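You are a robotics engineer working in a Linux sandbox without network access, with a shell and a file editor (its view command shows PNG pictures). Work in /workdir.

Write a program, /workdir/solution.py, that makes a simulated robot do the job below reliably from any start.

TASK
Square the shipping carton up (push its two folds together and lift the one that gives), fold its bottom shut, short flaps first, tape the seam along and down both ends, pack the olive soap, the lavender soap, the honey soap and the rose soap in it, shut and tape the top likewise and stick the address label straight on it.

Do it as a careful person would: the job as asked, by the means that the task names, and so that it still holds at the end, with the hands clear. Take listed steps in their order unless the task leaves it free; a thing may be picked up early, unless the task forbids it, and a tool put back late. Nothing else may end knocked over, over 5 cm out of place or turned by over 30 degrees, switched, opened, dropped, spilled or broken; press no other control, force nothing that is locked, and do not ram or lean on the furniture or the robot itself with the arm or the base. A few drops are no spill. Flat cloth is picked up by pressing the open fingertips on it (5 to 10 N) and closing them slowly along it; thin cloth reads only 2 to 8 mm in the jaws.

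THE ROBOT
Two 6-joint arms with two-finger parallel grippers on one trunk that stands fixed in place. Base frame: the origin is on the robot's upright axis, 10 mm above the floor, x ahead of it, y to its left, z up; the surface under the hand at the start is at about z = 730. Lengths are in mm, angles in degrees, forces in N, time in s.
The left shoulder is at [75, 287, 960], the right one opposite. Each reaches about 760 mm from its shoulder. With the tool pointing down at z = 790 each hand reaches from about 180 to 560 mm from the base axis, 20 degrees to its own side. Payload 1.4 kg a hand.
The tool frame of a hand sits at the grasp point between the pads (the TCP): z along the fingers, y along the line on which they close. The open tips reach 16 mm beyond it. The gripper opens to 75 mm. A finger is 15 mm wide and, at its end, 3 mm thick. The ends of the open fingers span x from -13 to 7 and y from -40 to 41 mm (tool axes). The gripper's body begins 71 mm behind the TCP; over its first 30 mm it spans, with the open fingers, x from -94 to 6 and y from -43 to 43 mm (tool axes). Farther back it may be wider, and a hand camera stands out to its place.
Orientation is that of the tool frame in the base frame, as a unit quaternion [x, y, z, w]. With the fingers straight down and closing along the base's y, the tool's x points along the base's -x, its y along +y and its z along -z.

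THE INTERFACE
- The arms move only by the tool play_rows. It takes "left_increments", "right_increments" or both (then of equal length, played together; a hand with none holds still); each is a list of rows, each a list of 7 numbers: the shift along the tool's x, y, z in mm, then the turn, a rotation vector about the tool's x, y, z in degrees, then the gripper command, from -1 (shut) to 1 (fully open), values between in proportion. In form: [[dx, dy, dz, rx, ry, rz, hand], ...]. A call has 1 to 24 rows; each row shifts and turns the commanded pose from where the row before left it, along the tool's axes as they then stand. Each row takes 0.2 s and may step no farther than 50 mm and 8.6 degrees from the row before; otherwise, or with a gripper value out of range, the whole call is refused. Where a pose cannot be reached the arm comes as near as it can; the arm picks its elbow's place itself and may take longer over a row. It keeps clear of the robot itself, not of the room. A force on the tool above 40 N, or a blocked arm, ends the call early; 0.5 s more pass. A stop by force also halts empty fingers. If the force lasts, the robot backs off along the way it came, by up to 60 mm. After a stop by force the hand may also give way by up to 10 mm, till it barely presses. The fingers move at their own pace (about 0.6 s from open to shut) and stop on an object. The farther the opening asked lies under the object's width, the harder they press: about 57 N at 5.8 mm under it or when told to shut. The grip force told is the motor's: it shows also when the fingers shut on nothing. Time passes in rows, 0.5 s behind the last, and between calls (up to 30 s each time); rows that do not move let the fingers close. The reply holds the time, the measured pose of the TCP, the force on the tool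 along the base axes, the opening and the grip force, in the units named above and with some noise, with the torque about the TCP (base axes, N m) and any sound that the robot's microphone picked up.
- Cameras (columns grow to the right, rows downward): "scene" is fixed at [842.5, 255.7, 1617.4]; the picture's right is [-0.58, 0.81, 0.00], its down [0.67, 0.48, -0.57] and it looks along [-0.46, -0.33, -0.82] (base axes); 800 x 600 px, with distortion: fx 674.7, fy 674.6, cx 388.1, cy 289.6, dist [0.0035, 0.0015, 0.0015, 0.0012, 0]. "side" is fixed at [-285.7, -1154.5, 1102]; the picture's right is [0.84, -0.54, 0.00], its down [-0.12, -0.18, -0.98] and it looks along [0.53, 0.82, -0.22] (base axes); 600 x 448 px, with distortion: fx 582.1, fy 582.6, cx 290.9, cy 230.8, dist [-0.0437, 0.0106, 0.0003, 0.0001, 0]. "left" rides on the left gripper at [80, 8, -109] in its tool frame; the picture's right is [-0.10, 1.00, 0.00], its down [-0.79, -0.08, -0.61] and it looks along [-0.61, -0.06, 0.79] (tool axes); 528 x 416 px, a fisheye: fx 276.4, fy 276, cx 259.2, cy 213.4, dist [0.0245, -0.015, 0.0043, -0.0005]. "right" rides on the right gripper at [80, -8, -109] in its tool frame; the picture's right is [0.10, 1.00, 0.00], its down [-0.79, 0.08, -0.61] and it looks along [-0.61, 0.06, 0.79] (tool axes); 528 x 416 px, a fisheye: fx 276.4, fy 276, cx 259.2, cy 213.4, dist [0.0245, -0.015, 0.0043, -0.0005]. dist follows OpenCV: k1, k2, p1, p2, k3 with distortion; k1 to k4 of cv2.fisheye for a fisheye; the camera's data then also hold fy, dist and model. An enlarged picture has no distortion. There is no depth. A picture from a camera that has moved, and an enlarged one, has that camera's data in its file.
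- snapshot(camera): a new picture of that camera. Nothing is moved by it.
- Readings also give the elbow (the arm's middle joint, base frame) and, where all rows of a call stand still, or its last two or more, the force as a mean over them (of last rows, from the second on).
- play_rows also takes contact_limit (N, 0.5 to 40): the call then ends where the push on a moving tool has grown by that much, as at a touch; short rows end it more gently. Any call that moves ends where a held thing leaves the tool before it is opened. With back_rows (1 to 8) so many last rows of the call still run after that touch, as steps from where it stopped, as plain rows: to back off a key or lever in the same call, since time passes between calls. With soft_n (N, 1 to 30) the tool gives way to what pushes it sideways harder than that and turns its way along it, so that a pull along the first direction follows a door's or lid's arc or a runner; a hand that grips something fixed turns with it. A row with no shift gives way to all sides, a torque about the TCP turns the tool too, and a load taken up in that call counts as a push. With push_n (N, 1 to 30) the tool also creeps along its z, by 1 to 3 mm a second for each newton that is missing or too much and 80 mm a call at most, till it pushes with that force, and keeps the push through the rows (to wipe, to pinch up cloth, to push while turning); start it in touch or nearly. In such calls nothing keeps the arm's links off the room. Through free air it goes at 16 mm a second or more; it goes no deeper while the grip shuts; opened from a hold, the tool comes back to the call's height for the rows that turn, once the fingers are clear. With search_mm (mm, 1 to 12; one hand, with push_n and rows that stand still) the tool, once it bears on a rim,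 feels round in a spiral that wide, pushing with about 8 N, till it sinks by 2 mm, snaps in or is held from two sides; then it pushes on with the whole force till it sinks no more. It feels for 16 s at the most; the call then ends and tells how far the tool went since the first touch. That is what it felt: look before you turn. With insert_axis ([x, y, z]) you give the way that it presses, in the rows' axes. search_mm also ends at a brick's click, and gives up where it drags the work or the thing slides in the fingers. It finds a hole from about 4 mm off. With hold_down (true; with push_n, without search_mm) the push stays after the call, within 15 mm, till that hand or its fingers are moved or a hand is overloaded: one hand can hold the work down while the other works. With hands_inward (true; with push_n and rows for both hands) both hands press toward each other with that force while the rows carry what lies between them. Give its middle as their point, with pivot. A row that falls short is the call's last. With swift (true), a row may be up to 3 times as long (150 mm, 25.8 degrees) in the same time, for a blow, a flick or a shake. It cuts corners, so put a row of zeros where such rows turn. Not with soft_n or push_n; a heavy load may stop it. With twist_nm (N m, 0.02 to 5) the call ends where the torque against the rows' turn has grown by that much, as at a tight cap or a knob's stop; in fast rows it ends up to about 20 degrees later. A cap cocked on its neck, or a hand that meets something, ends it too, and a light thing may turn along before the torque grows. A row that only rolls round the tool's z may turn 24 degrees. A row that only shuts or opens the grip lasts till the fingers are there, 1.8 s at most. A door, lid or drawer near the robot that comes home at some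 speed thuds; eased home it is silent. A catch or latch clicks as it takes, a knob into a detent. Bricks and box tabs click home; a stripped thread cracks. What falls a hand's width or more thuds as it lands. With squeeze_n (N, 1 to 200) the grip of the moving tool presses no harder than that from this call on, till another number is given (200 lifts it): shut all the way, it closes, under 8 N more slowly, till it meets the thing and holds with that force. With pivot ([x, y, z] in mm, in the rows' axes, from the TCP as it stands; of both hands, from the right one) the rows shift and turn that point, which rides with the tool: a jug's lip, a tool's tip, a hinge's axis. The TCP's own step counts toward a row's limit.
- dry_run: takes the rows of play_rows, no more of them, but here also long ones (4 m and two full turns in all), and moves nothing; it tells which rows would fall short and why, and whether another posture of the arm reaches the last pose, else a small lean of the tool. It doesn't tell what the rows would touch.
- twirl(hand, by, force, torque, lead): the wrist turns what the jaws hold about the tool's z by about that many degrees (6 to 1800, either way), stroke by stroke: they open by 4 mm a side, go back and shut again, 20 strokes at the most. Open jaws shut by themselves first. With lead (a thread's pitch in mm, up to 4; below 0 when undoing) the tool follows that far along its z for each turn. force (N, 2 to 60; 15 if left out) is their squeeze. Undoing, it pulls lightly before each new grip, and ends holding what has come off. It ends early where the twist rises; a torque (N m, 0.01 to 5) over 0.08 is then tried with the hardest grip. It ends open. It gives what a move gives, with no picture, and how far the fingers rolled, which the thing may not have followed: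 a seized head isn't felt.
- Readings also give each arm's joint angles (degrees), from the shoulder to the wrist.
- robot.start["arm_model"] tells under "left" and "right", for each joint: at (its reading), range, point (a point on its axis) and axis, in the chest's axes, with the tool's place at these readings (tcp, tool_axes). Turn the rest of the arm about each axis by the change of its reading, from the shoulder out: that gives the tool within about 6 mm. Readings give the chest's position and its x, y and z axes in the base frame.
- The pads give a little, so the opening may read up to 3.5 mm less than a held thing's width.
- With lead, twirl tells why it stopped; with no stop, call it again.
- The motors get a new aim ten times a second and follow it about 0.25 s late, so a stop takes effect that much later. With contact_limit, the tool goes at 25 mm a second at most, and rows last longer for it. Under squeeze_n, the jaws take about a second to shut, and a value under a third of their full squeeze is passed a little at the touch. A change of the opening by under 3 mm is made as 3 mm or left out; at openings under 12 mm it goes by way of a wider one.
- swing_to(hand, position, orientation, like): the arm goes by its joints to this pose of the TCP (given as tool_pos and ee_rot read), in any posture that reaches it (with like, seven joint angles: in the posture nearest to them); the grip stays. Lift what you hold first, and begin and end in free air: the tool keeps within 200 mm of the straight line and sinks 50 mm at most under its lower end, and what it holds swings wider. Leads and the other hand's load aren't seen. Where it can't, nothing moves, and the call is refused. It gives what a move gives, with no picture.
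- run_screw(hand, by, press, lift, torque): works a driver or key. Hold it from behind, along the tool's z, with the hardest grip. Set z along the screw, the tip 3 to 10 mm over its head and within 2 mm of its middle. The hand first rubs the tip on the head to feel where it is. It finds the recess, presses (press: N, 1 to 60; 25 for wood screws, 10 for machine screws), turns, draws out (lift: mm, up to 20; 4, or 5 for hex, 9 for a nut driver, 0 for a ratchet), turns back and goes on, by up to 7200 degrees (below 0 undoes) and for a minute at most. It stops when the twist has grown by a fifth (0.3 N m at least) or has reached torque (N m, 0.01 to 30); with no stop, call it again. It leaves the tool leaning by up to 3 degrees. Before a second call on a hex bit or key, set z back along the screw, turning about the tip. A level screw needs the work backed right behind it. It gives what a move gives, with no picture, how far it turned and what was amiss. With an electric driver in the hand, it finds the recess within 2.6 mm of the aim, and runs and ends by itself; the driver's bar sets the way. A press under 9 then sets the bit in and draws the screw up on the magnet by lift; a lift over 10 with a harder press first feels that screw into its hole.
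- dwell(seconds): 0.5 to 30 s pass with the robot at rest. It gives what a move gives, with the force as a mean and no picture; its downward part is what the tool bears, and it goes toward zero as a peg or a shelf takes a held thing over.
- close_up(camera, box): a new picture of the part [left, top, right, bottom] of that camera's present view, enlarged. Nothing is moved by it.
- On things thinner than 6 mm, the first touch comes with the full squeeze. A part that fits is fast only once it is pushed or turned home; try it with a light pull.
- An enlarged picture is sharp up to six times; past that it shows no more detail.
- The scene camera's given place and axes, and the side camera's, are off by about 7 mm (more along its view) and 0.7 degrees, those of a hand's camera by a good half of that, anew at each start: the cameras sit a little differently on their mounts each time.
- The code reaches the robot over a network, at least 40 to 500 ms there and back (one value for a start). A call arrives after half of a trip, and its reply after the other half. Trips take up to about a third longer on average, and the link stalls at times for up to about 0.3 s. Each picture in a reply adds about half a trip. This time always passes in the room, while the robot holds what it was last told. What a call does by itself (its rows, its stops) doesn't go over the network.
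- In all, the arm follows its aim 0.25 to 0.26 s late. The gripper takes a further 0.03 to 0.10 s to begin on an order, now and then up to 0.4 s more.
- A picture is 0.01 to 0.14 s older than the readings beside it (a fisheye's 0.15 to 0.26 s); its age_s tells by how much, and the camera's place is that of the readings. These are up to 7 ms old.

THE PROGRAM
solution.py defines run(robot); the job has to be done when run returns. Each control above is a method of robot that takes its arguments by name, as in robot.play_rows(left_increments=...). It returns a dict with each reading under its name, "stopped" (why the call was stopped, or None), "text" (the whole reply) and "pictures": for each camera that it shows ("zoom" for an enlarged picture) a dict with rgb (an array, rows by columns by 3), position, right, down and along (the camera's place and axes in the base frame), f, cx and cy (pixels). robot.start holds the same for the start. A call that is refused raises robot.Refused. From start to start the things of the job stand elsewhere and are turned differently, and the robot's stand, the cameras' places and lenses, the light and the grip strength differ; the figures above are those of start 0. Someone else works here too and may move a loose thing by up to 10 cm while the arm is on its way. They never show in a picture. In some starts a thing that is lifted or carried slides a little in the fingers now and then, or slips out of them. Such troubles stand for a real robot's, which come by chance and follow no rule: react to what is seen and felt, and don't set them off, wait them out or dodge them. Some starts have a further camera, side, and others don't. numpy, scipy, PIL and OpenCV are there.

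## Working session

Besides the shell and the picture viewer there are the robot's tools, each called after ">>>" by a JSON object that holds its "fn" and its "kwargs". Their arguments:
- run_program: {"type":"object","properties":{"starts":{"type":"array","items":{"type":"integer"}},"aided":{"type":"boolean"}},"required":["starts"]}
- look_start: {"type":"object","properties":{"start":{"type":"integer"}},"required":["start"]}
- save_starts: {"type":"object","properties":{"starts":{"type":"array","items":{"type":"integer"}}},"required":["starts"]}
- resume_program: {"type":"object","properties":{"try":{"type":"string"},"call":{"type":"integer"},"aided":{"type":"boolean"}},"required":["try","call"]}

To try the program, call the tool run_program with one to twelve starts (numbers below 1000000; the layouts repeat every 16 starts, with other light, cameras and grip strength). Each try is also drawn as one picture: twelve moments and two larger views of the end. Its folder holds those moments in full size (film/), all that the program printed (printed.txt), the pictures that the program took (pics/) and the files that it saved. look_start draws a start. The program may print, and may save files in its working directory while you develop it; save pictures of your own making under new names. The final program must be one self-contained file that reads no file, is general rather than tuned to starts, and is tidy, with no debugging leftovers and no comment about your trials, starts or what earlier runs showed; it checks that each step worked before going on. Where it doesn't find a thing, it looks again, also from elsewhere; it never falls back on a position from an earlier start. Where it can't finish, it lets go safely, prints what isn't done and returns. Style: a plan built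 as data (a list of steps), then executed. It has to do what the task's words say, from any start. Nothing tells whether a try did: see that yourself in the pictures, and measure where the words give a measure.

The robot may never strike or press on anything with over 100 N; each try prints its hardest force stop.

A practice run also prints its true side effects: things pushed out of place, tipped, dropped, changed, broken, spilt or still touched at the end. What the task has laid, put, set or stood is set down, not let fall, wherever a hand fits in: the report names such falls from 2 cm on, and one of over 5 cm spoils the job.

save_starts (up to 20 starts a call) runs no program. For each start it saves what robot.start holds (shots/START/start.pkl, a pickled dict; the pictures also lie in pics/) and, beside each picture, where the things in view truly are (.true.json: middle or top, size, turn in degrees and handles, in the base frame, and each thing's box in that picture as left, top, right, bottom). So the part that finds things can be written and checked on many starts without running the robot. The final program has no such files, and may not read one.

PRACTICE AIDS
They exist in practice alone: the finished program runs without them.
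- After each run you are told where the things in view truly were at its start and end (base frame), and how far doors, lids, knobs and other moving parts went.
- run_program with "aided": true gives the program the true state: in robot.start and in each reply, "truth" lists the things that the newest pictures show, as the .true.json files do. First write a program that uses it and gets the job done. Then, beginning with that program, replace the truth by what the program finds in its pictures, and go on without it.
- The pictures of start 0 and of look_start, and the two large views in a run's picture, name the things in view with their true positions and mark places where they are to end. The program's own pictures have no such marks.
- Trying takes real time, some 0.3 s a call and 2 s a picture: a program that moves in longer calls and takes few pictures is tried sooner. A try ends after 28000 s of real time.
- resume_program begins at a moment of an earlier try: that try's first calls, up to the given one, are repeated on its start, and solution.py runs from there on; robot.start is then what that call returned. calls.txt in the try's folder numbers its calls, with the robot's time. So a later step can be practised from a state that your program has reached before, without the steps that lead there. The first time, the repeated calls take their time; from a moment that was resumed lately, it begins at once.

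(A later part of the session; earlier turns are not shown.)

View /workdir/dev/m.png

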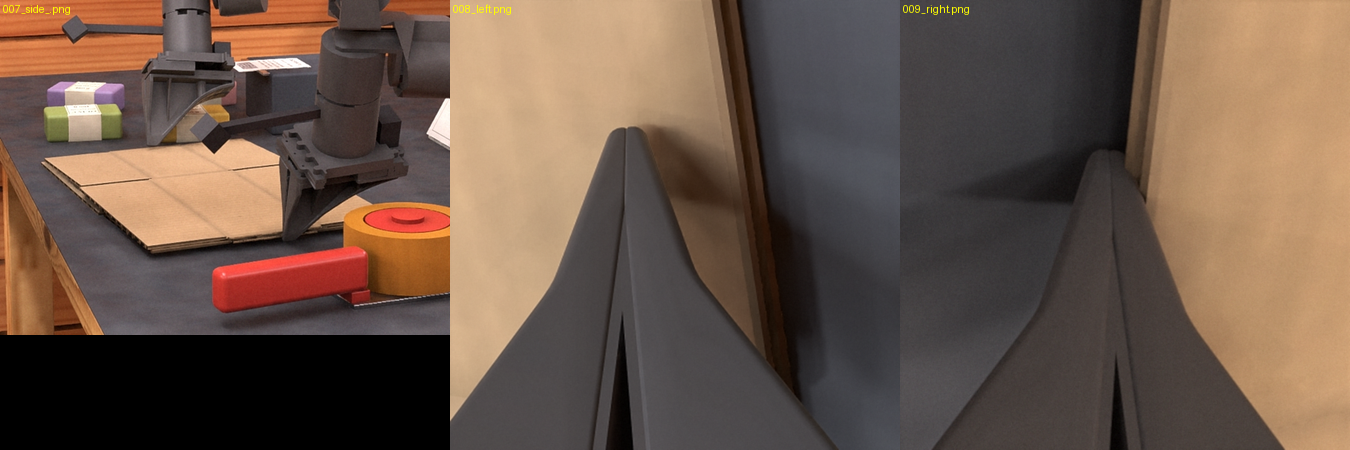

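```bash
cd /workdir && ls -la . src dev && cat src/a_kin.py src/b_rig.py
```

```text
.:
total 68
drwxr-xr-x  9 agent agent  4096 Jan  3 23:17 .
drwxr-xr-x 22 root  root   4096 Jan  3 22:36 ..
drwxr-xr-x  2 agent agent  4096 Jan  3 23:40 __pycache__
drwxr-xr-x  2 agent agent  4096 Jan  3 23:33 dev
drwxr-xr-x  2 agent agent  4096 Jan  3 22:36 pics
drwxr-xr-x 11 agent agent  4096 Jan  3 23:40 runs
drwxr-xr-x 18 agent agent  4096 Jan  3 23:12 shots
-rw-r--r--  1 agent agent 26083 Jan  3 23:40 solution.py
drwxr-xr-x  2 agent agent  4096 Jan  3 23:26 src
drwxr-xr-x  3 agent agent  4096 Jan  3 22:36 start0

dev:
total 11084
drwxr-xr-x 2 agent agent    4096 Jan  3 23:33 .
drwxr-xr-x 9 agent agent    4096 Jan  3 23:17 ..
-rw-r--r-- 1 agent agent 2439122 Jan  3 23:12 all0.png
-rw-r--r-- 1 agent agent 2404385 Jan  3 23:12 all1.png
-rw-r--r-- 1 agent agent    4282 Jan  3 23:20 ba.py
-rw-r--r-- 1 agent agent    1342 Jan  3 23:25 ba2.py
-rw-r--r-- 1 agent agent 4522621 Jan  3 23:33 ba3.pkl
-rw-r--r-- 1 agent agent    2702 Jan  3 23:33 ba3.py
-rw-r--r-- 1 agent agent    1803 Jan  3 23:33 ba4.py
-rw-r--r-- 1 agent agent    3082 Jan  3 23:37 base.py
-rw-r--r-- 1 agent agent    1671 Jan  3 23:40 exp.py
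-rw-r--r-- 1 agent agent    2557 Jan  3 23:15 exp1.py
-rw-r--r-- 1 agent agent    1081 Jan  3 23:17 exp2.py
-rwxr-xr-x 1 agent agent     291 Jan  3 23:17 last.sh
-rw-r--r-- 1 agent agent   21330 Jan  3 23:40 lib.py
-rw-r--r-- 1 agent agent  694496 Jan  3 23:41 m.png
-rw-r--r-- 1 agent agent 1182336 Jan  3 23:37 m2.png
-rw-r--r-- 1 agent agent     932 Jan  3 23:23 map.py
-rwxr-xr-x 1 agent agent     131 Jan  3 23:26 mk.sh
-rw-r--r-- 1 agent agent     594 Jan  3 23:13 mont.py
-rw-r--r-- 1 agent agent     220 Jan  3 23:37 t.py
-rw-r--r-- 1 agent agent    1034 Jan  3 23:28 u.py

src:
total 36
drwxr-xr-x 2 agent agent 4096 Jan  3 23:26 .
drwxr-xr-x 9 agent agent 4096 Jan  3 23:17 ..
-rw-r--r-- 1 agent agent 4482 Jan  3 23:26 a_kin.py
-rw-r--r-- 1 agent agent 7206 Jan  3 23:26 b_rig.py
-rw-r--r-- 1 agent agent 9642 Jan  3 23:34 c_cal.py
import math
import numpy as np
import cv2
from scipy.spatial.transform import Rotation
from scipy.optimize import least_squares

X, Y, Z = np.eye(3)
SIDES = ("left", "right")


def vec(*a):
    return np.array(a, float)


def unit(v):
    v = np.asarray(v, float)
    return v / np.linalg.norm(v)


def rotv(v):
    """Rotation matrix of a rotation vector in degrees."""
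    return cv2.Rodrigues(np.radians(np.asarray(v, float)))[0]


def logr(R):
    return Rotation.from_matrix(R).as_rotvec(degrees=True)


def pose(p=(0, 0, 0), R=None):
    T = np.eye(4)
    T[:3, 3] = p
    if R is not None:
        T[:3, :3] = R
    return T


def shift(x=0.0, y=0.0, z=0.0):
    return pose((x, y, z))


def turn(axis, angle, about=(0, 0, 0)):
    R = rotv(np.asarray(axis, float) * angle)
    return pose(about - R @ np.asarray(about, float), R)


def inv(T):
    return pose(-T[:3, :3].T @ T[:3, 3], T[:3, :3].T)


def apply(T, p):
    return np.asarray(p, float) @ T[:3, :3].T + T[:3, 3]


def axes(z, y):
    """Tool axes with the fingers along z that close as nearly as can be along y."""
    z = unit(z)
    x = unit(np.cross(y, z))
    return np.column_stack([x, np.cross(z, x), z])


def blend(A, B, s):
    R = A[:3, :3] @ rotv(s * logr(A[:3, :3].T @ B[:3, :3]))
    return pose(A[:3, 3] + s * (B[:3, 3] - A[:3, 3]), R)


def apart(A, B):
    """Distance and angle between two poses."""
    return np.linalg.norm(A[:3, 3] - B[:3, 3]), np.linalg.norm(logr(A[:3, :3].T @ B[:3, :3]))


def wrap(a, period=360.0):
    return (a + period / 2) % period - period / 2


def heading(v):
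    return math.degrees(math.atan2(v[1], v[0]))


def level(angle):
    return vec(math.cos(math.radians(angle)), math.sin(math.radians(angle)), 0)


def down(yaw=0.0):
    return axes(-Z, level(yaw + 90))


ARM_BASE = {"left": vec(60, 300, 960), "right": vec(60, -300, 960)}
LINKS = np.array([[20, 0, 0], [0, 0, 264], [-60, 0, 245], [0, 0, 74], [0, 0, 0], [44, 0, 166.3]], float)
JOINT_AXES = np.array([Z, Y, Y, Y, -X, Z])
JOINT_LOW = vec(-148, -88, 2, -88, -88, -118)
JOINT_HIGH = vec(148, 118, 175, 88, 88, 118)


def joints_read(side, reading):
    q = reading[side + "_joint angles"]
    s = 1 if side == "right" else -1
    return vec(s * q[0], q[1], q[3], q[4], s * (90 - q[5]), s * q[6])


def joints_told(side, q):
    s = 1 if side == "right" else -1
    return [float(v) for v in (s * q[0], q[1], 0, q[2], q[3], 90 - s * q[4], s * q[5])]


def chain(side, q):
    """Frames at the six joints (after their turn) and at the tool."""
    T = pose(ARM_BASE[side])
    frames = []
    for axis, angle, link in zip(JOINT_AXES, q, LINKS):
        T = T @ pose(R=rotv(axis * angle))
        frames.append(T)
        T = T @ pose(link)
    return frames + [T]


def forward(side, q):
    return chain(side, q)[-1]


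def inverse(side, T):
    """Joint angles for a tool pose, and how far they stay inside their ranges (negative: out of reach)."""
    R = T[:3, :3]
    w = T[:3, 3] - R @ LINKS[5] - ARM_BASE[side]
    q1 = heading(w)
    Rp = rotv(-q1 * Z) @ R
    z = Rp[:, 2]
    q5 = math.degrees(math.asin(np.clip(z[1], -1, 1)))
    pitch = math.atan2(z[0], z[2])
    if pitch < -0.5:
        pitch += 2 * math.pi
    r = math.hypot(w[0], w[1]) - 20 - 74 * math.sin(pitch)
    h = w[2] - 74 * math.cos(pitch)
    d, a, b = math.hypot(r, h), 264.0, math.hypot(245, 60)
    bend = math.acos(np.clip((d * d - a * a - b * b) / (2 * a * b), -1, 1))
    q2 = math.degrees(math.atan2(r, h) - math.atan2(b * math.sin(bend), a + b * math.cos(bend)))
    q3 = math.degrees(bend + math.atan2(60, 245))
    q4 = math.degrees(pitch) - q2 - q3
    rest = (rotv(math.degrees(pitch) * Y) @ rotv(-q5 * X)).T @ Rp
    q = vec(q1, q2, q3, q4, q5, heading(rest[:, 0]))
    margin = min((q - JOINT_LOW).min(), (JOINT_HIGH - q).min(), a + b - d - 8)
    return q, margin


LINK_MASS = vec(0.15, 1.47, 0.98, 0.47, 0.40, 0.75)
LINK_MIDDLE = np.array([[10, 0, 0], [0, 0, 132], [-54, 0, 122], [0, 0, 55], [-35, 0, 3], [0, 0, 75]], float)
JOINT_GIVE = vec(0, 0.1, 0.1, 0.4, 0.4, 0.4)


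def sag(side, q):
    """Degrees by which the joints yield to the arm's weight, unseen by the motors."""
    frames = chain(side, q)
    middles = np.array([apply(T, m) for T, m in zip(frames, LINK_MIDDLE)])
    torque = np.zeros(6)
    for j in range(6):
        arm = LINK_MASS[j:] @ (middles[j:] - frames[j][:3, 3])
        torque[j] = 9.81e-3 * vec(-arm[1], arm[0], 0) @ frames[j][:3, :3] @ JOINT_AXES[j]
    return JOINT_GIVE * torque


# ---------------------------------------------------------------- the robot

class Trouble(Exception):
    """A step did not come out as it should."""


def camera_pose(picture):
    R = np.column_stack([picture["right"], picture["down"], picture["along"]])
    return pose(picture["position"], Rotation.from_matrix(R).as_matrix())


class View:
    """A picture together with the place and lens of its camera."""

    def __init__(self, picture, place):
        self.rgb = np.ascontiguousarray(picture["rgb"])
        self.place = place
        self.focal = vec(picture["f"], picture.get("fy", picture["f"]))
        self.centre = vec(picture["cx"], picture["cy"])
        self.fisheye = picture.get("model") == "fisheye"
        self.dist = picture.get("dist")

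    def stretch(self, t):
        k = self.dist
        return 1 + t**2 * (k[0] + t**2 * (k[1] + t**2 * (k[2] + t**2 * k[3])))

    def project(self, points):
        p = apply(inv(self.place), points)
        if self.fisheye:
            r = np.maximum(np.hypot(p[..., 0], p[..., 1]), 1e-9)
            t = np.minimum(np.arctan2(r, p[..., 2]), 1.7)
            scale = t * self.stretch(t) / r
        else:
            scale = 1 / np.maximum(p[..., 2], 1.0)
        return p[..., :2] * scale[..., None] * self.focal + self.centre

    def own_rays(self, pixels):
        a = (np.asarray(pixels, float) - self.centre) / self.focal
        r = np.maximum(np.linalg.norm(a, axis=-1, keepdims=True), 1e-9)
        t = np.arctan(r)
        if self.fisheye:
            for _ in range(8):
                t = r / self.stretch(t)
        return np.concatenate([a / r * np.sin(t), np.cos(t)], axis=-1)

    def rays(self, pixels):
        return self.own_rays(pixels) @ self.place[:3, :3].T

    def on_level(self, pixels, z):
        d = self.rays(pixels)
        return self.place[:3, 3] + d * (z - self.place[2, 3]) / np.minimum(d[..., 2:], -1e-3)

    def sample(self, points, image=None):
        """Colours (or another layer's values) seen at a 2-D array of points; zero outside the picture."""
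        uv = self.project(points).astype(np.float32)
        return cv2.remap(self.rgb if image is None else image, uv[..., 0], uv[..., 1], cv2.INTER_LINEAR)


class Hand:
    """One arm: what it was last told, and how its true pose differs from the motors' readings."""

    def __init__(self, side, reading):
        self.side = side
        self.offsets = np.zeros(6)
        self.mount = None
        self.mount_error = np.eye(4)
        self.note(reading)
        self.aim = self.read
        self.opening = self.width

    def note(self, reading):
        side = self.side
        self.read = forward(side, joints_read(side, reading))
        self.read[:3, 3] = reading[side + "_tool_pos"]
        self.force = vec(*reading.get(side + "_mean force", reading[side + "_wrist_force"]))
        self.moment = vec(*reading[side + "_moment"])
        self.width = reading[side + "_gripper_width"]

    def to_true(self, T):
        q = inverse(self.side, T)[0] + self.offsets
        return forward(self.side, q + sag(self.side, q))

    def to_read(self, T):
        q = inverse(self.side, T)[0]
        return forward(self.side, np.clip(q - sag(self.side, q) - self.offsets, JOINT_LOW + 0.5, JOINT_HIGH - 0.5))

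    @property
    def pose(self):
        return self.to_true(self.read)

    @property
    def goal(self):
        return self.to_true(self.aim)


class Rig:
    """Moves the hands through true poses and takes pictures."""

    def __init__(self, robot):
        self.robot = robot
        self.hands = {side: Hand(side, robot.start) for side in SIDES}
        self.reply = robot.start

    def __getitem__(self, side):
        return self.hands[side]

    def note(self, reply):
        self.reply = reply
        for hand in self.hands.values():
            hand.note(reply)

    def move(self, paths, speed=150.0, spin=40.0, **options):
        """Take each hand through its list of poses (mm and degrees a second). Tells why it stopped early, if so."""
        paths = {side: list(np.reshape(path, (-1, 4, 4))) for side, path in paths.items()}
        aims = {side: [self[side].aim] for side in paths}
        for k in range(max(map(len, paths.values()))):
            legs = {side: (aims[side][-1], self[side].to_read(path[min(k, len(path) - 1)]))
                    for side, path in paths.items()}
            spans = np.array([apart(*leg) for leg in legs.values()])
            n = max(1, math.ceil((spans / (0.2 * min(speed, 240), 0.2 * min(spin, 42))).max()))
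            for side, leg in legs.items():
                aims[side] += [blend(*leg, (i + 1) / n) for i in range(n)]
        total = len(aims[side]) - 1
        for first in range(0, total, 24):
            parts = {side: aims[side][first:first + 25] for side in paths}
            rows = {side + "_increments": [self.row(side, A, B) for A, B in zip(part, part[1:])]
                    for side, part in parts.items()}
            self.note(self.robot.play_rows(**rows, **options))
            stopped = self.reply["stopped"]
            for side, part in parts.items():
                self[side].aim = self.nearest(part, self[side].read) if stopped else part[-1]
            if stopped:
                return stopped
        return None

    def row(self, side, A, B):
        step = inv(A) @ B
        grip = np.clip(self[side].opening / 37.5 - 1, -1, 1)
        return [float(v) for v in (*step[:3, 3], *logr(step[:3, :3]), grip)]

    @staticmethod
    def nearest(part, T):
        between = [blend(A, B, s) for A, B in zip(part, part[1:]) for s in np.linspace(0, 1, 12)]
        return min(between, key=lambda A: sum(apart(A, T)))

    def swing(self, goals, **options):
        """Go to the poses by the joints."""
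        ends = {side: (inverse(side, self[side].goal)[0], inverse(side, T)[0]) for side, T in goals.items()}
        n = 1
        while True:
            paths = {side: [forward(side, a + (b - a) * i / n) for i in range(n + 1)] for side, (a, b) in ends.items()}
            worst = max((vec(*apart(A, B)) / (45, 8)).max() for path in paths.values() for A, B in zip(path, path[1:]))
            if worst <= 1:
                return self.move({side: path[1:] for side, path in paths.items()}, **{"speed": 240, "spin": 42, **options})
            n = math.ceil(n * worst)

    def grip(self, openings, squeeze=200):
        for side, opening in openings.items():
            self[side].opening = opening
        rows = {side + "_increments": [self.row(side, np.eye(4), np.eye(4))] * 2 for side in openings}
        self.note(self.robot.play_rows(**rows, squeeze_n=squeeze))

    def rest(self, seconds=0.5):
        self.note(self.robot.dwell(seconds=seconds))

    def look(self, side, box=None):
        if box is None:
            picture = self.robot.snapshot(camera=side)["pictures"][side]
        else:
            picture = self.robot.close_up(camera=side, box=[int(v) for v in box])["pictures"]["zoom"]
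        hand = self[side]
        read = camera_pose(picture) @ inv(hand.mount)
        view = View(picture, hand.to_true(read) @ hand.mount @ hand.mount_error)
        view.side, view.read = side, read
        return view
```

```bash
cd /workdir && cat dev/base.py dev/mk.sh dev/last.sh dev/exp.py dev/mont.py dev/u.py; cat src/c_cal.py
```

```text
import pickle, time, os, sys, traceback
np.set_printoptions(precision=1, suppress=True, linewidth=200)
_LOG = open('log.txt', 'w') if not os.environ.get('OFFLINE') else sys.stdout
def log(*a):
    print(*a, file=_LOG); _LOG.flush()

class Spy:
    """dev wrapper: counts calls, keeps truth, saves debug pictures"""
    def __init__(s, robot):
        s.r=robot; s.start=robot.start; s.Refused=robot.Refused; s.n=0; s.T={}; s.k=0; s.cams={}; s.see(robot.start)
    def see(s,r):
        for t in r.get('truth',[]): s.T[t['name'].replace('shipping carton','').strip() or 'front wall']=dict(t,n=s.n)
    def __getattr__(s,name):
        def call(**kw):
            s.n+=1; r=getattr(s.r,name)(**kw); s.see(r)
            if name in('play_rows','dwell'):
                extra=[l for l in r['text'].split('\n') if not l.startswith(('left_','right_','chest','time_s','left joints','right joints'))]
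                if extra: log(f'  [{s.n}]',' / '.join(extra).replace('the force on the tool changed by as much as was asked','touch').split('; the commanded pose')[0][:150])
            return r
        return call
    def zoom(s, cam, p, size, tag=''):
        if cam not in s.cams: s.cams[cam] = s.start['pictures'][cam] if cam in s.start['pictures'] else s.snapshot(camera=cam)['pictures'][cam]
        c = s.cams[cam]; d = np.asarray(p) - c['position']; z = d @ c['along']
        u, v = c['cx'] + c['f'] * (d @ c['right'])/z, c['cy'] + c['f'] * (d @ c['down'])/z; r = c['f'] * size / z / 2
        H,W=c['rgb'].shape[:2]; r=min(r,W/2-2); u=np.clip(u,r,W-r); v=np.clip(v,.75*r,H-.75*r)
        s.save(s.close_up(camera=cam,box=[int(a) for a in (u - r, v - .75 * r, u + r, v + .75 * r)])['pictures']['zoom']['rgb'],cam+'_'+tag)
    def save(s,rgb,tag):
        cv2.imwrite(f'{s.k:03d}_{tag}.png',rgb[...,::-1]); s.k+=1
    def carton(s, tag=''):
        f=s.T.get('front wall',{}); g=lambda n:f"{s.T[n]['now']:.0f}" if n in s.T and s.T[n]['n']>=s.n-1 else '?'
        log('  T',tag, *([I(f['centre']), f['yaw'], f['tilt']] if f.get('n',-9)>=s.n-1 else []),'W',g('left wall'),g('back wall'),*[e[0]+' '+','.join(g(f'{k} {e} flap') for k in ('left','right','front','back')) for e in ('bottom','top')])
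def I(v): return ','.join(str(int(round(a))) for a in v)
def show(rig,tag,hs=SIDES):
    log(f'[{rig.robot.n}]',tag,*[f"|{h[0]} {I(rig[h].pose[:3,3])} e{I(rig[h].read[:3,3]-rig[h].aim[:3,3])} {apart(rig[h].read,rig[h].aim)[1]:.0f}d F{I(rig[h].force)} M{I(rig[h].moment*100)} w{rig[h].width}" for h in ([hs] if isinstance(hs,str) else hs)])
sn=lambda a:math.sin(math.radians(a)); cs=lambda a:math.cos(math.radians(a))
def keep(rig,name,**more):
    rig.rest()
    pickle.dump(dict(hands={h:vars(rig[h]) for h in SIDES},T=rig.robot.T,cams=rig.robot.cams,n=rig.robot.n,**more),open(name+'.pkl','wb')); log('KEPT',name,'at call',rig.robot.n)
def load(robot,path):
    d=pickle.load(open('/workdir/runs/'+path+'.pkl','rb')); spy=Spy(robot); spy.T={**d['T'],**spy.T}; spy.n=d['n']; spy.cams=d['cams']; rig=Rig(spy)
    for h in SIDES: vars(rig[h]).update(d['hands'][h])
    return rig,spy,d
#!/bin/bash
cd /workdir; cat src/*.py dev/base.py "$@" > solution.py; python3 -m py_compile solution.py; cat src/*.py > dev/lib.py
#!/bin/bash
# usage: last.sh [cols width] : prints log of last run and makes montage dev/m.png of saved pictures
cd /workdir; D=$(ls -d runs/* | sort -t/ -k2 -n | tail -1); echo $D; cut -c1-260 $D/log.txt
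if [ -n "$1" ]; then python3 dev/mont.py dev/m.png $1 $2 $(ls $D/[0-9]*${3}*.png); fi

def jac(side,q):
    F=chain(side,q); A=np.array([F[j][:3,:3]@JOINT_AXES[j] for j in range(6)])
    return np.c_[np.cross(A,[F[6][:3,3]-F[j][:3,3] for j in range(6)])/1000,A]
def run(robot):
    rig,spy,d=load(robot,'008_start7/sq'); L,R=rig['left'],rig['right']; zl,zr=d['zl'],d['zr']
    C=pose((412,-76,733),rotv(Z*-89)); u=C[:3,0]; w=C[:3,1]
    def tip(p,Rm,t): return pose(apply(C,p),Rm)@pose(-vec(*t))
    RL=axes(u*sn(28)-Z*cs(28),-u); RR=lambda t:axes(-u*sn(t)-Z*cs(t),-u)
    tl=(0,3,16); tr=(0,-3,16); mid=apply(C,(75,0,30)); D=[]
    rig.move({'right':shift(0,0,30)@R.goal}); R.opening=0
    rig.move({'right':[tip((272,0,30),RR(20),tr),tip((272,0,zr+2),RR(20),tr)]})
    rig.move({'right':tip((262,0,zr+2),RR(20),tr)},speed=20)
    des={'left':tip((-116,0,zl),RL,tl),'right':tip((262,0,zr+2),RR(20),tr)}; K=vec(200,200,200,30,13,13)
    for f in [3,6,10,15,20,25,30,35]:
        P={}
        for h,s in (('left',1),('right',-1)):
            q=inverse(h,des[h])[0]; F=u*s*f; P[h]=forward(h,q+np.degrees(jac(h,q)@np.r_[F,np.cross(des[h][:3,2]*.014,F)]/K))
        rig.move(P,speed=30); rig.rest(); show(rig,f'f{f}'); log('   ',*[f"{I(apply(inv(C)@rig[h].pose,(0,0,16)))} {I(logr(rig[h].pose[:3,:3]@des[h][:3,:3].T))}" for h in SIDES])
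        for h in SIDES:
            q=inverse(h,rig[h].read)[0]; D.append((np.radians(q-inverse(h,rig[h].aim)[0]),jac(h,q)@np.r_[rig[h].force,rig[h].moment]))
        spy.zoom('side',mid,450); spy.carton()
        if spy.T['left wall']['now']>5: break
    D=np.array(D); log('K',(D[:,0]*D[:,1]).sum(0)/(D[:,0]**2).sum(0)); pickle.dump(D,open('D.pkl','wb'))
    for h in SIDES: spy.save(rig.look(h,[220,160,310,230]).rgb,h)
import sys
from PIL import Image, ImageDraw
def mont(out, files, cols=2, w=800):
    ims=[Image.open(f).convert('RGB') for f in files]
    h=int(w*max(i.size[1]/i.size[0] for i in ims))
    rows=(len(ims)+cols-1)//cols
    W=Image.new('RGB',(w*cols,h*rows))
    for i,im in enumerate(ims):
        im=im.resize((w,int(w*im.size[1]/im.size[0])),Image.LANCZOS)
        ImageDraw.Draw(im).text((3,3),files[i].split('/')[-1],fill=(255,255,0))
        W.paste(im,((i%cols)*w,(i//cols)*h))
    W.save(out)
if __name__=='__main__':
    mont(sys.argv[1],sys.argv[4:],int(sys.argv[2]),int(sys.argv[3]))
import sys,os; sys.path.insert(0,'/workdir/dev')
from lib import *
import pickle,glob
np.set_printoptions(precision=1,suppress=True,linewidth=200)
def views(path):
    out=[]
    for d in pickle.load(open(path,'rb')):
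        v=View.__new__(View); vars(v).update(d); out.append(v)
    return out
def plan_view(v,F,xr,yr,z,res=0.5,grid=20):
    xs=np.arange(xr[0],xr[1],res); ys=np.arange(yr[1],yr[0],-res)
    G=np.stack([*np.meshgrid(xs,ys),np.full((len(ys),len(xs)),float(z))],-1)
    im=v.sample(apply(F,G))[...,::-1].copy(); o=im.copy()
    if grid:
        for x in range(int(np.ceil(xr[0]/grid))*grid,xr[1],grid):
            u=int(round((x-xr[0])/res)); cv2.line(o,(u,0),(u,9999),(0,255,0) if x else (0,255,255)); cv2.putText(im,str(x),(u+1,10),0,.33,(255,255,255))
        for y in range(int(np.ceil(yr[0]/grid))*grid,yr[1],grid):
            u=int(round((yr[1]-y)/res)); cv2.line(o,(0,u),(9999,u),(0,255,0) if y else (0,255,255)); cv2.putText(im,str(y),(1,u-1),0,.33,(255,255,255))
    return cv2.addWeighted(im,.75,o,.25,0)


# ---------------------------------------------------------------- self-calibration

SURVEY_JOINTS = [  # the right arm's; the left one mirrors them
    (-5, -12, 118, 72, 0, 0), (-30, 5, 95, 70, 25, -45), (-28, 20, 85, 70, 35, -95), (-5, 22, 95, 35, 0, -60),
    (22, 5, 125, 5, -5, -15), (28, -18, 150, -15, -35, 20), (15, -25, 130, 20, -45, 60), (20, 12, 90, 60, -40, 95),
    (25, 20, 90, 68, -10, 50), (10, -10, 125, 60, 25, 10), (-15, -20, 150, 5, 45, -30), (0, -25, 120, 50, 10, 0),
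]


def survey_pose(side, q):
    return forward(side, vec(*q) * (1 if side == "right" else vec(-1, 1, 1, 1, -1, -1)))


def own_hand_mask(view, mount):
    """Pixels of a hand camera that are not taken up by that hand."""
    mask = np.full(view.rgb.shape[:2], 255, np.uint8)
    tool = view.place @ inv(mount)
    blocks = [[(x, y, z) for x, z in ((10, -66), (-100, -66), (10, -105), (-100, -105), (-5, -200), (-90, -200))
               for y in (a, a + 20)] for a in range(-90, 90, 20)]
    for s in (-1, 1):
        blocks.append([(x, s * y, z) for x, y, z in ((10, 33, 22), (10, 45, 22), (-16, 33, 22), (-16, 45, 22),
                                                     (0, 33, -75), (0, 85, -75), (-85, 33, -75), (-85, 85, -75))])
    for block in blocks:
        cv2.fillConvexPoly(mask, cv2.convexHull(view.project(apply(tool, block)).astype(np.int32)), 0)
    v, u = np.indices(mask.shape)
    mask[np.hypot(u - view.centre[0], v - view.centre[1]) > 1.05 * view.focal[0]] = 0
    return mask


def features(view, mount):
    grey = cv2.cvtColor(view.rgb, cv2.COLOR_RGB2GRAY)
    points, marks = cv2.SIFT_create(1500, contrastThreshold=0.02).detectAndCompute(grey, own_hand_mask(view, mount))
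    if len(points) < 2:
        return np.zeros((2, 3)), np.zeros((2, 128), np.float32)
    return view.own_rays(np.array([p.pt for p in points]) - 0.25), np.sqrt(marks / marks.sum(1, keepdims=True))


def match(first, second):
    likeness = first[1] @ second[1].T
    rows = np.arange(len(likeness))
    best = likeness.argmax(1)
    mutual = likeness.argmax(0)[best] == rows
    top = likeness[rows, best]
    likeness[rows, best] = 0
    good = mutual & (1 - top < 0.5 * (1 - likeness.max(1)))
    return first[0][good], second[0][best[good]]


def grid(xs, ys, z):
    return np.stack([*np.meshgrid(xs, ys, indexing="ij"), np.full((len(xs), len(ys)), float(z))], axis=-1)


def peak(scores):
    """Place of the highest score, to a fraction of a cell; None if it lies on the border."""
    i, j = np.unravel_index(scores.argmax(), scores.shape)
    if not (0 < i < scores.shape[0] - 1 and 0 < j < scores.shape[1] - 1):
        return None
    fine = [(a - c) / (2 * (a - 2 * b + c) - 1e-9) for a, b, c in (scores[i - 1:i + 2, j], scores[i, j - 1:j + 2])]
    return vec(i, j) + fine


def table_matches(rig, views, height):
    """Patches of the bare table's mottling that two views have in common."""
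    cell, half, reach = 2.5, 10, 8
    points = grid(np.arange(120, 900, cell), np.arange(-850, 650, cell), height)
    spots = [(i, j) for i in range(20, len(points) - 20, 14) for j in range(20, points.shape[1] - 20, 14)]
    grains, bare = [], []
    for view in views:
        rgb = view.sample(points).astype(np.float32)
        light = np.log(rgb.sum(2) + 15)
        grain = cv2.GaussianBlur(light, (0, 0), 0.8) - cv2.GaussianBlur(light, (0, 0), 3)
        away = points - view.place[:3, 3]
        plain = ((view.sample(points, own_hand_mask(view, rig[view.side].mount)) == 255) & (np.abs(grain) < 0.08)
                 & (rgb[..., 0] < 1.25 * rgb[..., 2]) & (np.hypot(away[..., 0], away[..., 1]) < -1.6 * away[..., 2]))
        grains.append(grain * plain)
        bare.append(cv2.erode(plain.astype(np.uint8), np.ones((2 * half + 5,) * 2)))
    found = []
    for i, j in spots:
        seeing = [k for k in range(len(views)) if bare[k][i, j]]
        seeing.sort(key=lambda k: np.linalg.norm(views[k].place[:3, 3] - points[i, j]))
        for n, b in enumerate(seeing[1:]):
            a, wide = seeing[n // 2], half + reach
            scores = cv2.matchTemplate(grains[b][i - wide:i + wide + 1, j - wide:j + wide + 1],
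                                       grains[a][i - half:i + half + 1, j - half:j + half + 1], cv2.TM_CCOEFF_NORMED)
            at = peak(scores)
            if at is not None and scores.max() > 0.55:
                ends = (points[i, j], points[i, j] + cell * np.append(at - reach, 0))
                found.append((a, b, *(unit(apply(inv(views[k].place), p))[None] for k, p in zip((a, b), ends))))
    return found


def stack_matches(pairs):
    first, second = (np.concatenate([np.full(len(p[2]), p[k]) for p in pairs]) for k in (0, 1))
    return first, second, np.concatenate([p[2] for p in pairs]), np.concatenate([p[3] for p in pairs])


def ray_misses(places, others, matches, height):
    """By how many pixels matched rays fail to meet: anywhere, or on the level of the given height."""
    A, B = places[matches[0]], others[matches[1]]
    a, b = np.einsum("nij,nj->ni", A[:, :3, :3], matches[2]), np.einsum("nij,nj->ni", B[:, :3, :3], matches[3])
    base = A[:, :3, 3] - B[:, :3, 3]
    if height is None:
        na, nb = np.cross(base, a), np.cross(base, b)
        return (276 * (na * b).sum(1) / np.sqrt((na**2).sum(1) + (nb**2).sum(1) + 1e-9))[:, None]
    la, lb = (height - A[:, 2, 3:]) / a[:, 2:], (height - B[:, 2, 3:]) / b[:, 2:]
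    return 276 * (base + a * la - b * lb)[:, :2] / np.hypot(la, lb)


def calibrate(rig, views, height):
    """Find the joints' zero errors, the cameras' seats and the table's height that make all pictures agree."""
    found = [features(view, rig[view.side].mount) for view in views]
    pairs = [(i, j, *match(found[i], found[j])) for i in range(len(views)) for j in range(i)]
    sets = [(stack_matches([(i, j, a[::1 + len(a) // 60], b[::1 + len(a) // 60]) for i, j, a, b in pairs]), False)]
    n = len(views)
    arm = np.array([SIDES.index(view.side) for view in views])
    joints = [inverse(view.side, view.read)[0] for view in views]
    joints = [q + sag(view.side, q) for view, q in zip(views, joints)]
    # Unknowns: six zero errors and a seat for each arm, the play of the joints in each view, the table's height.
    spread = np.r_[np.tile([1.5, 0.7, 0.7, 2, 2, 2, 2.5, 2.5, 4, 0.4, 0.4, 0.4], 2), np.full(6 * n, 0.1), 30]
    prior = 1 / spread**2
    share = np.zeros((12 * n + 1, len(spread)))
    for k in range(n):
        share[12 * k:12 * k + 12, 12 * arm[k]:12 * arm[k] + 12] = np.eye(12)
        share[12 * k:12 * k + 6, 24 + 6 * k:30 + 6 * k] = np.eye(6)
    share[-1, -1] = 1

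    def places(errors):
        return np.array([forward(view.side, q + e[:6]) @ rig[view.side].mount @ pose(e[6:9], rotv(e[9:]))
                         for view, q, e in zip(views, joints, errors)])

    def improve(x, scale):
        errors = (share @ x)[:-1].reshape(n, 12)
        now, nudged = places(errors), [places(errors + 0.01 * d) for d in np.eye(12)]
        normal, pull = np.zeros((12 * n + 1,) * 2), np.zeros(12 * n + 1)
        for matches, on_table in sets:
            z = height + x[-1] if on_table else None
            miss = ray_misses(now, now, matches, z)
            moved = [ray_misses(P, now, matches, z) for P in nudged] + [ray_misses(now, P, matches, z) for P in nudged]
            moved.append(ray_misses(now, now, matches, z + 0.01) if on_table else miss)
            slopes = (np.stack(moved, axis=-1) - miss[..., None]) / 0.01
            weighted = slopes / (1 + (miss**2).sum(1) / scale**2)[:, None, None]
            pair = matches[0] * n + matches[1]
            for p in np.unique(pair):
                own = np.r_[12 * (p // n) + np.arange(12), 12 * (p % n) + np.arange(12), 12 * n]
                w = weighted[pair == p].reshape(-1, 25).T
                normal[np.ix_(own, own)] += w @ slopes[pair == p].reshape(-1, 25)
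                pull[own] += w @ miss[pair == p].ravel()
        x = x - np.linalg.solve(share.T @ normal @ share + np.diag(prior), share.T @ pull + prior * x)
        for view, place in zip(views, places((share @ x)[:-1].reshape(n, 12))):
            view.place = place
        return x

    x = np.zeros(len(spread))
    for scale in (20, 12, 8, 5, 3, 2, 1, 1):
        x = improve(x, scale)
    for scales in ((6, 3, 1.5, 1), (1, 0.7, 0.7)):
        sets[1:] = [(stack_matches(table_matches(rig, views, height + x[-1])), True)]
        for scale in scales:
            x = improve(x, scale)
    for side, values in zip(SIDES, x[:24].reshape(2, 12)):
        rig[side].offsets = values[:6]
        rig[side].mount_error = pose(values[6:9], rotv(values[9:]))
    now = np.array([view.place for view in views])
    return height + x[-1], len(sets[1][0][0]), np.median(np.abs(ray_misses(now, now, sets[1][0], height + x[-1])))


def survey(rig):
    for side in SIDES:
        rig[side].mount = inv(rig[side].read) @ camera_pose(rig.robot.snapshot(camera=side)["pictures"][side])
    views = []
    for q in SURVEY_JOINTS:
        rig.swing({side: survey_pose(side, q) for side in SIDES})
        rig.rest()
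        for side in SIDES:
            view = rig.look(side)
            view.seat = inv(rig[side].read) @ view.read @ rig[side].mount
            views.append(view)
    for side in SIDES:
        own = [view for view in views if view.side == side]
        seats = np.array([view.seat for view in own])
        mount = pose(seats[:, :3, 3].mean(0), Rotation.from_matrix(seats[:, :3, :3]).mean().as_matrix())
        for view in own:
            view.read = view.read @ rig[side].mount @ inv(mount)
        rig[side].mount = mount
    return views, calibrate(rig, views, 740)
```

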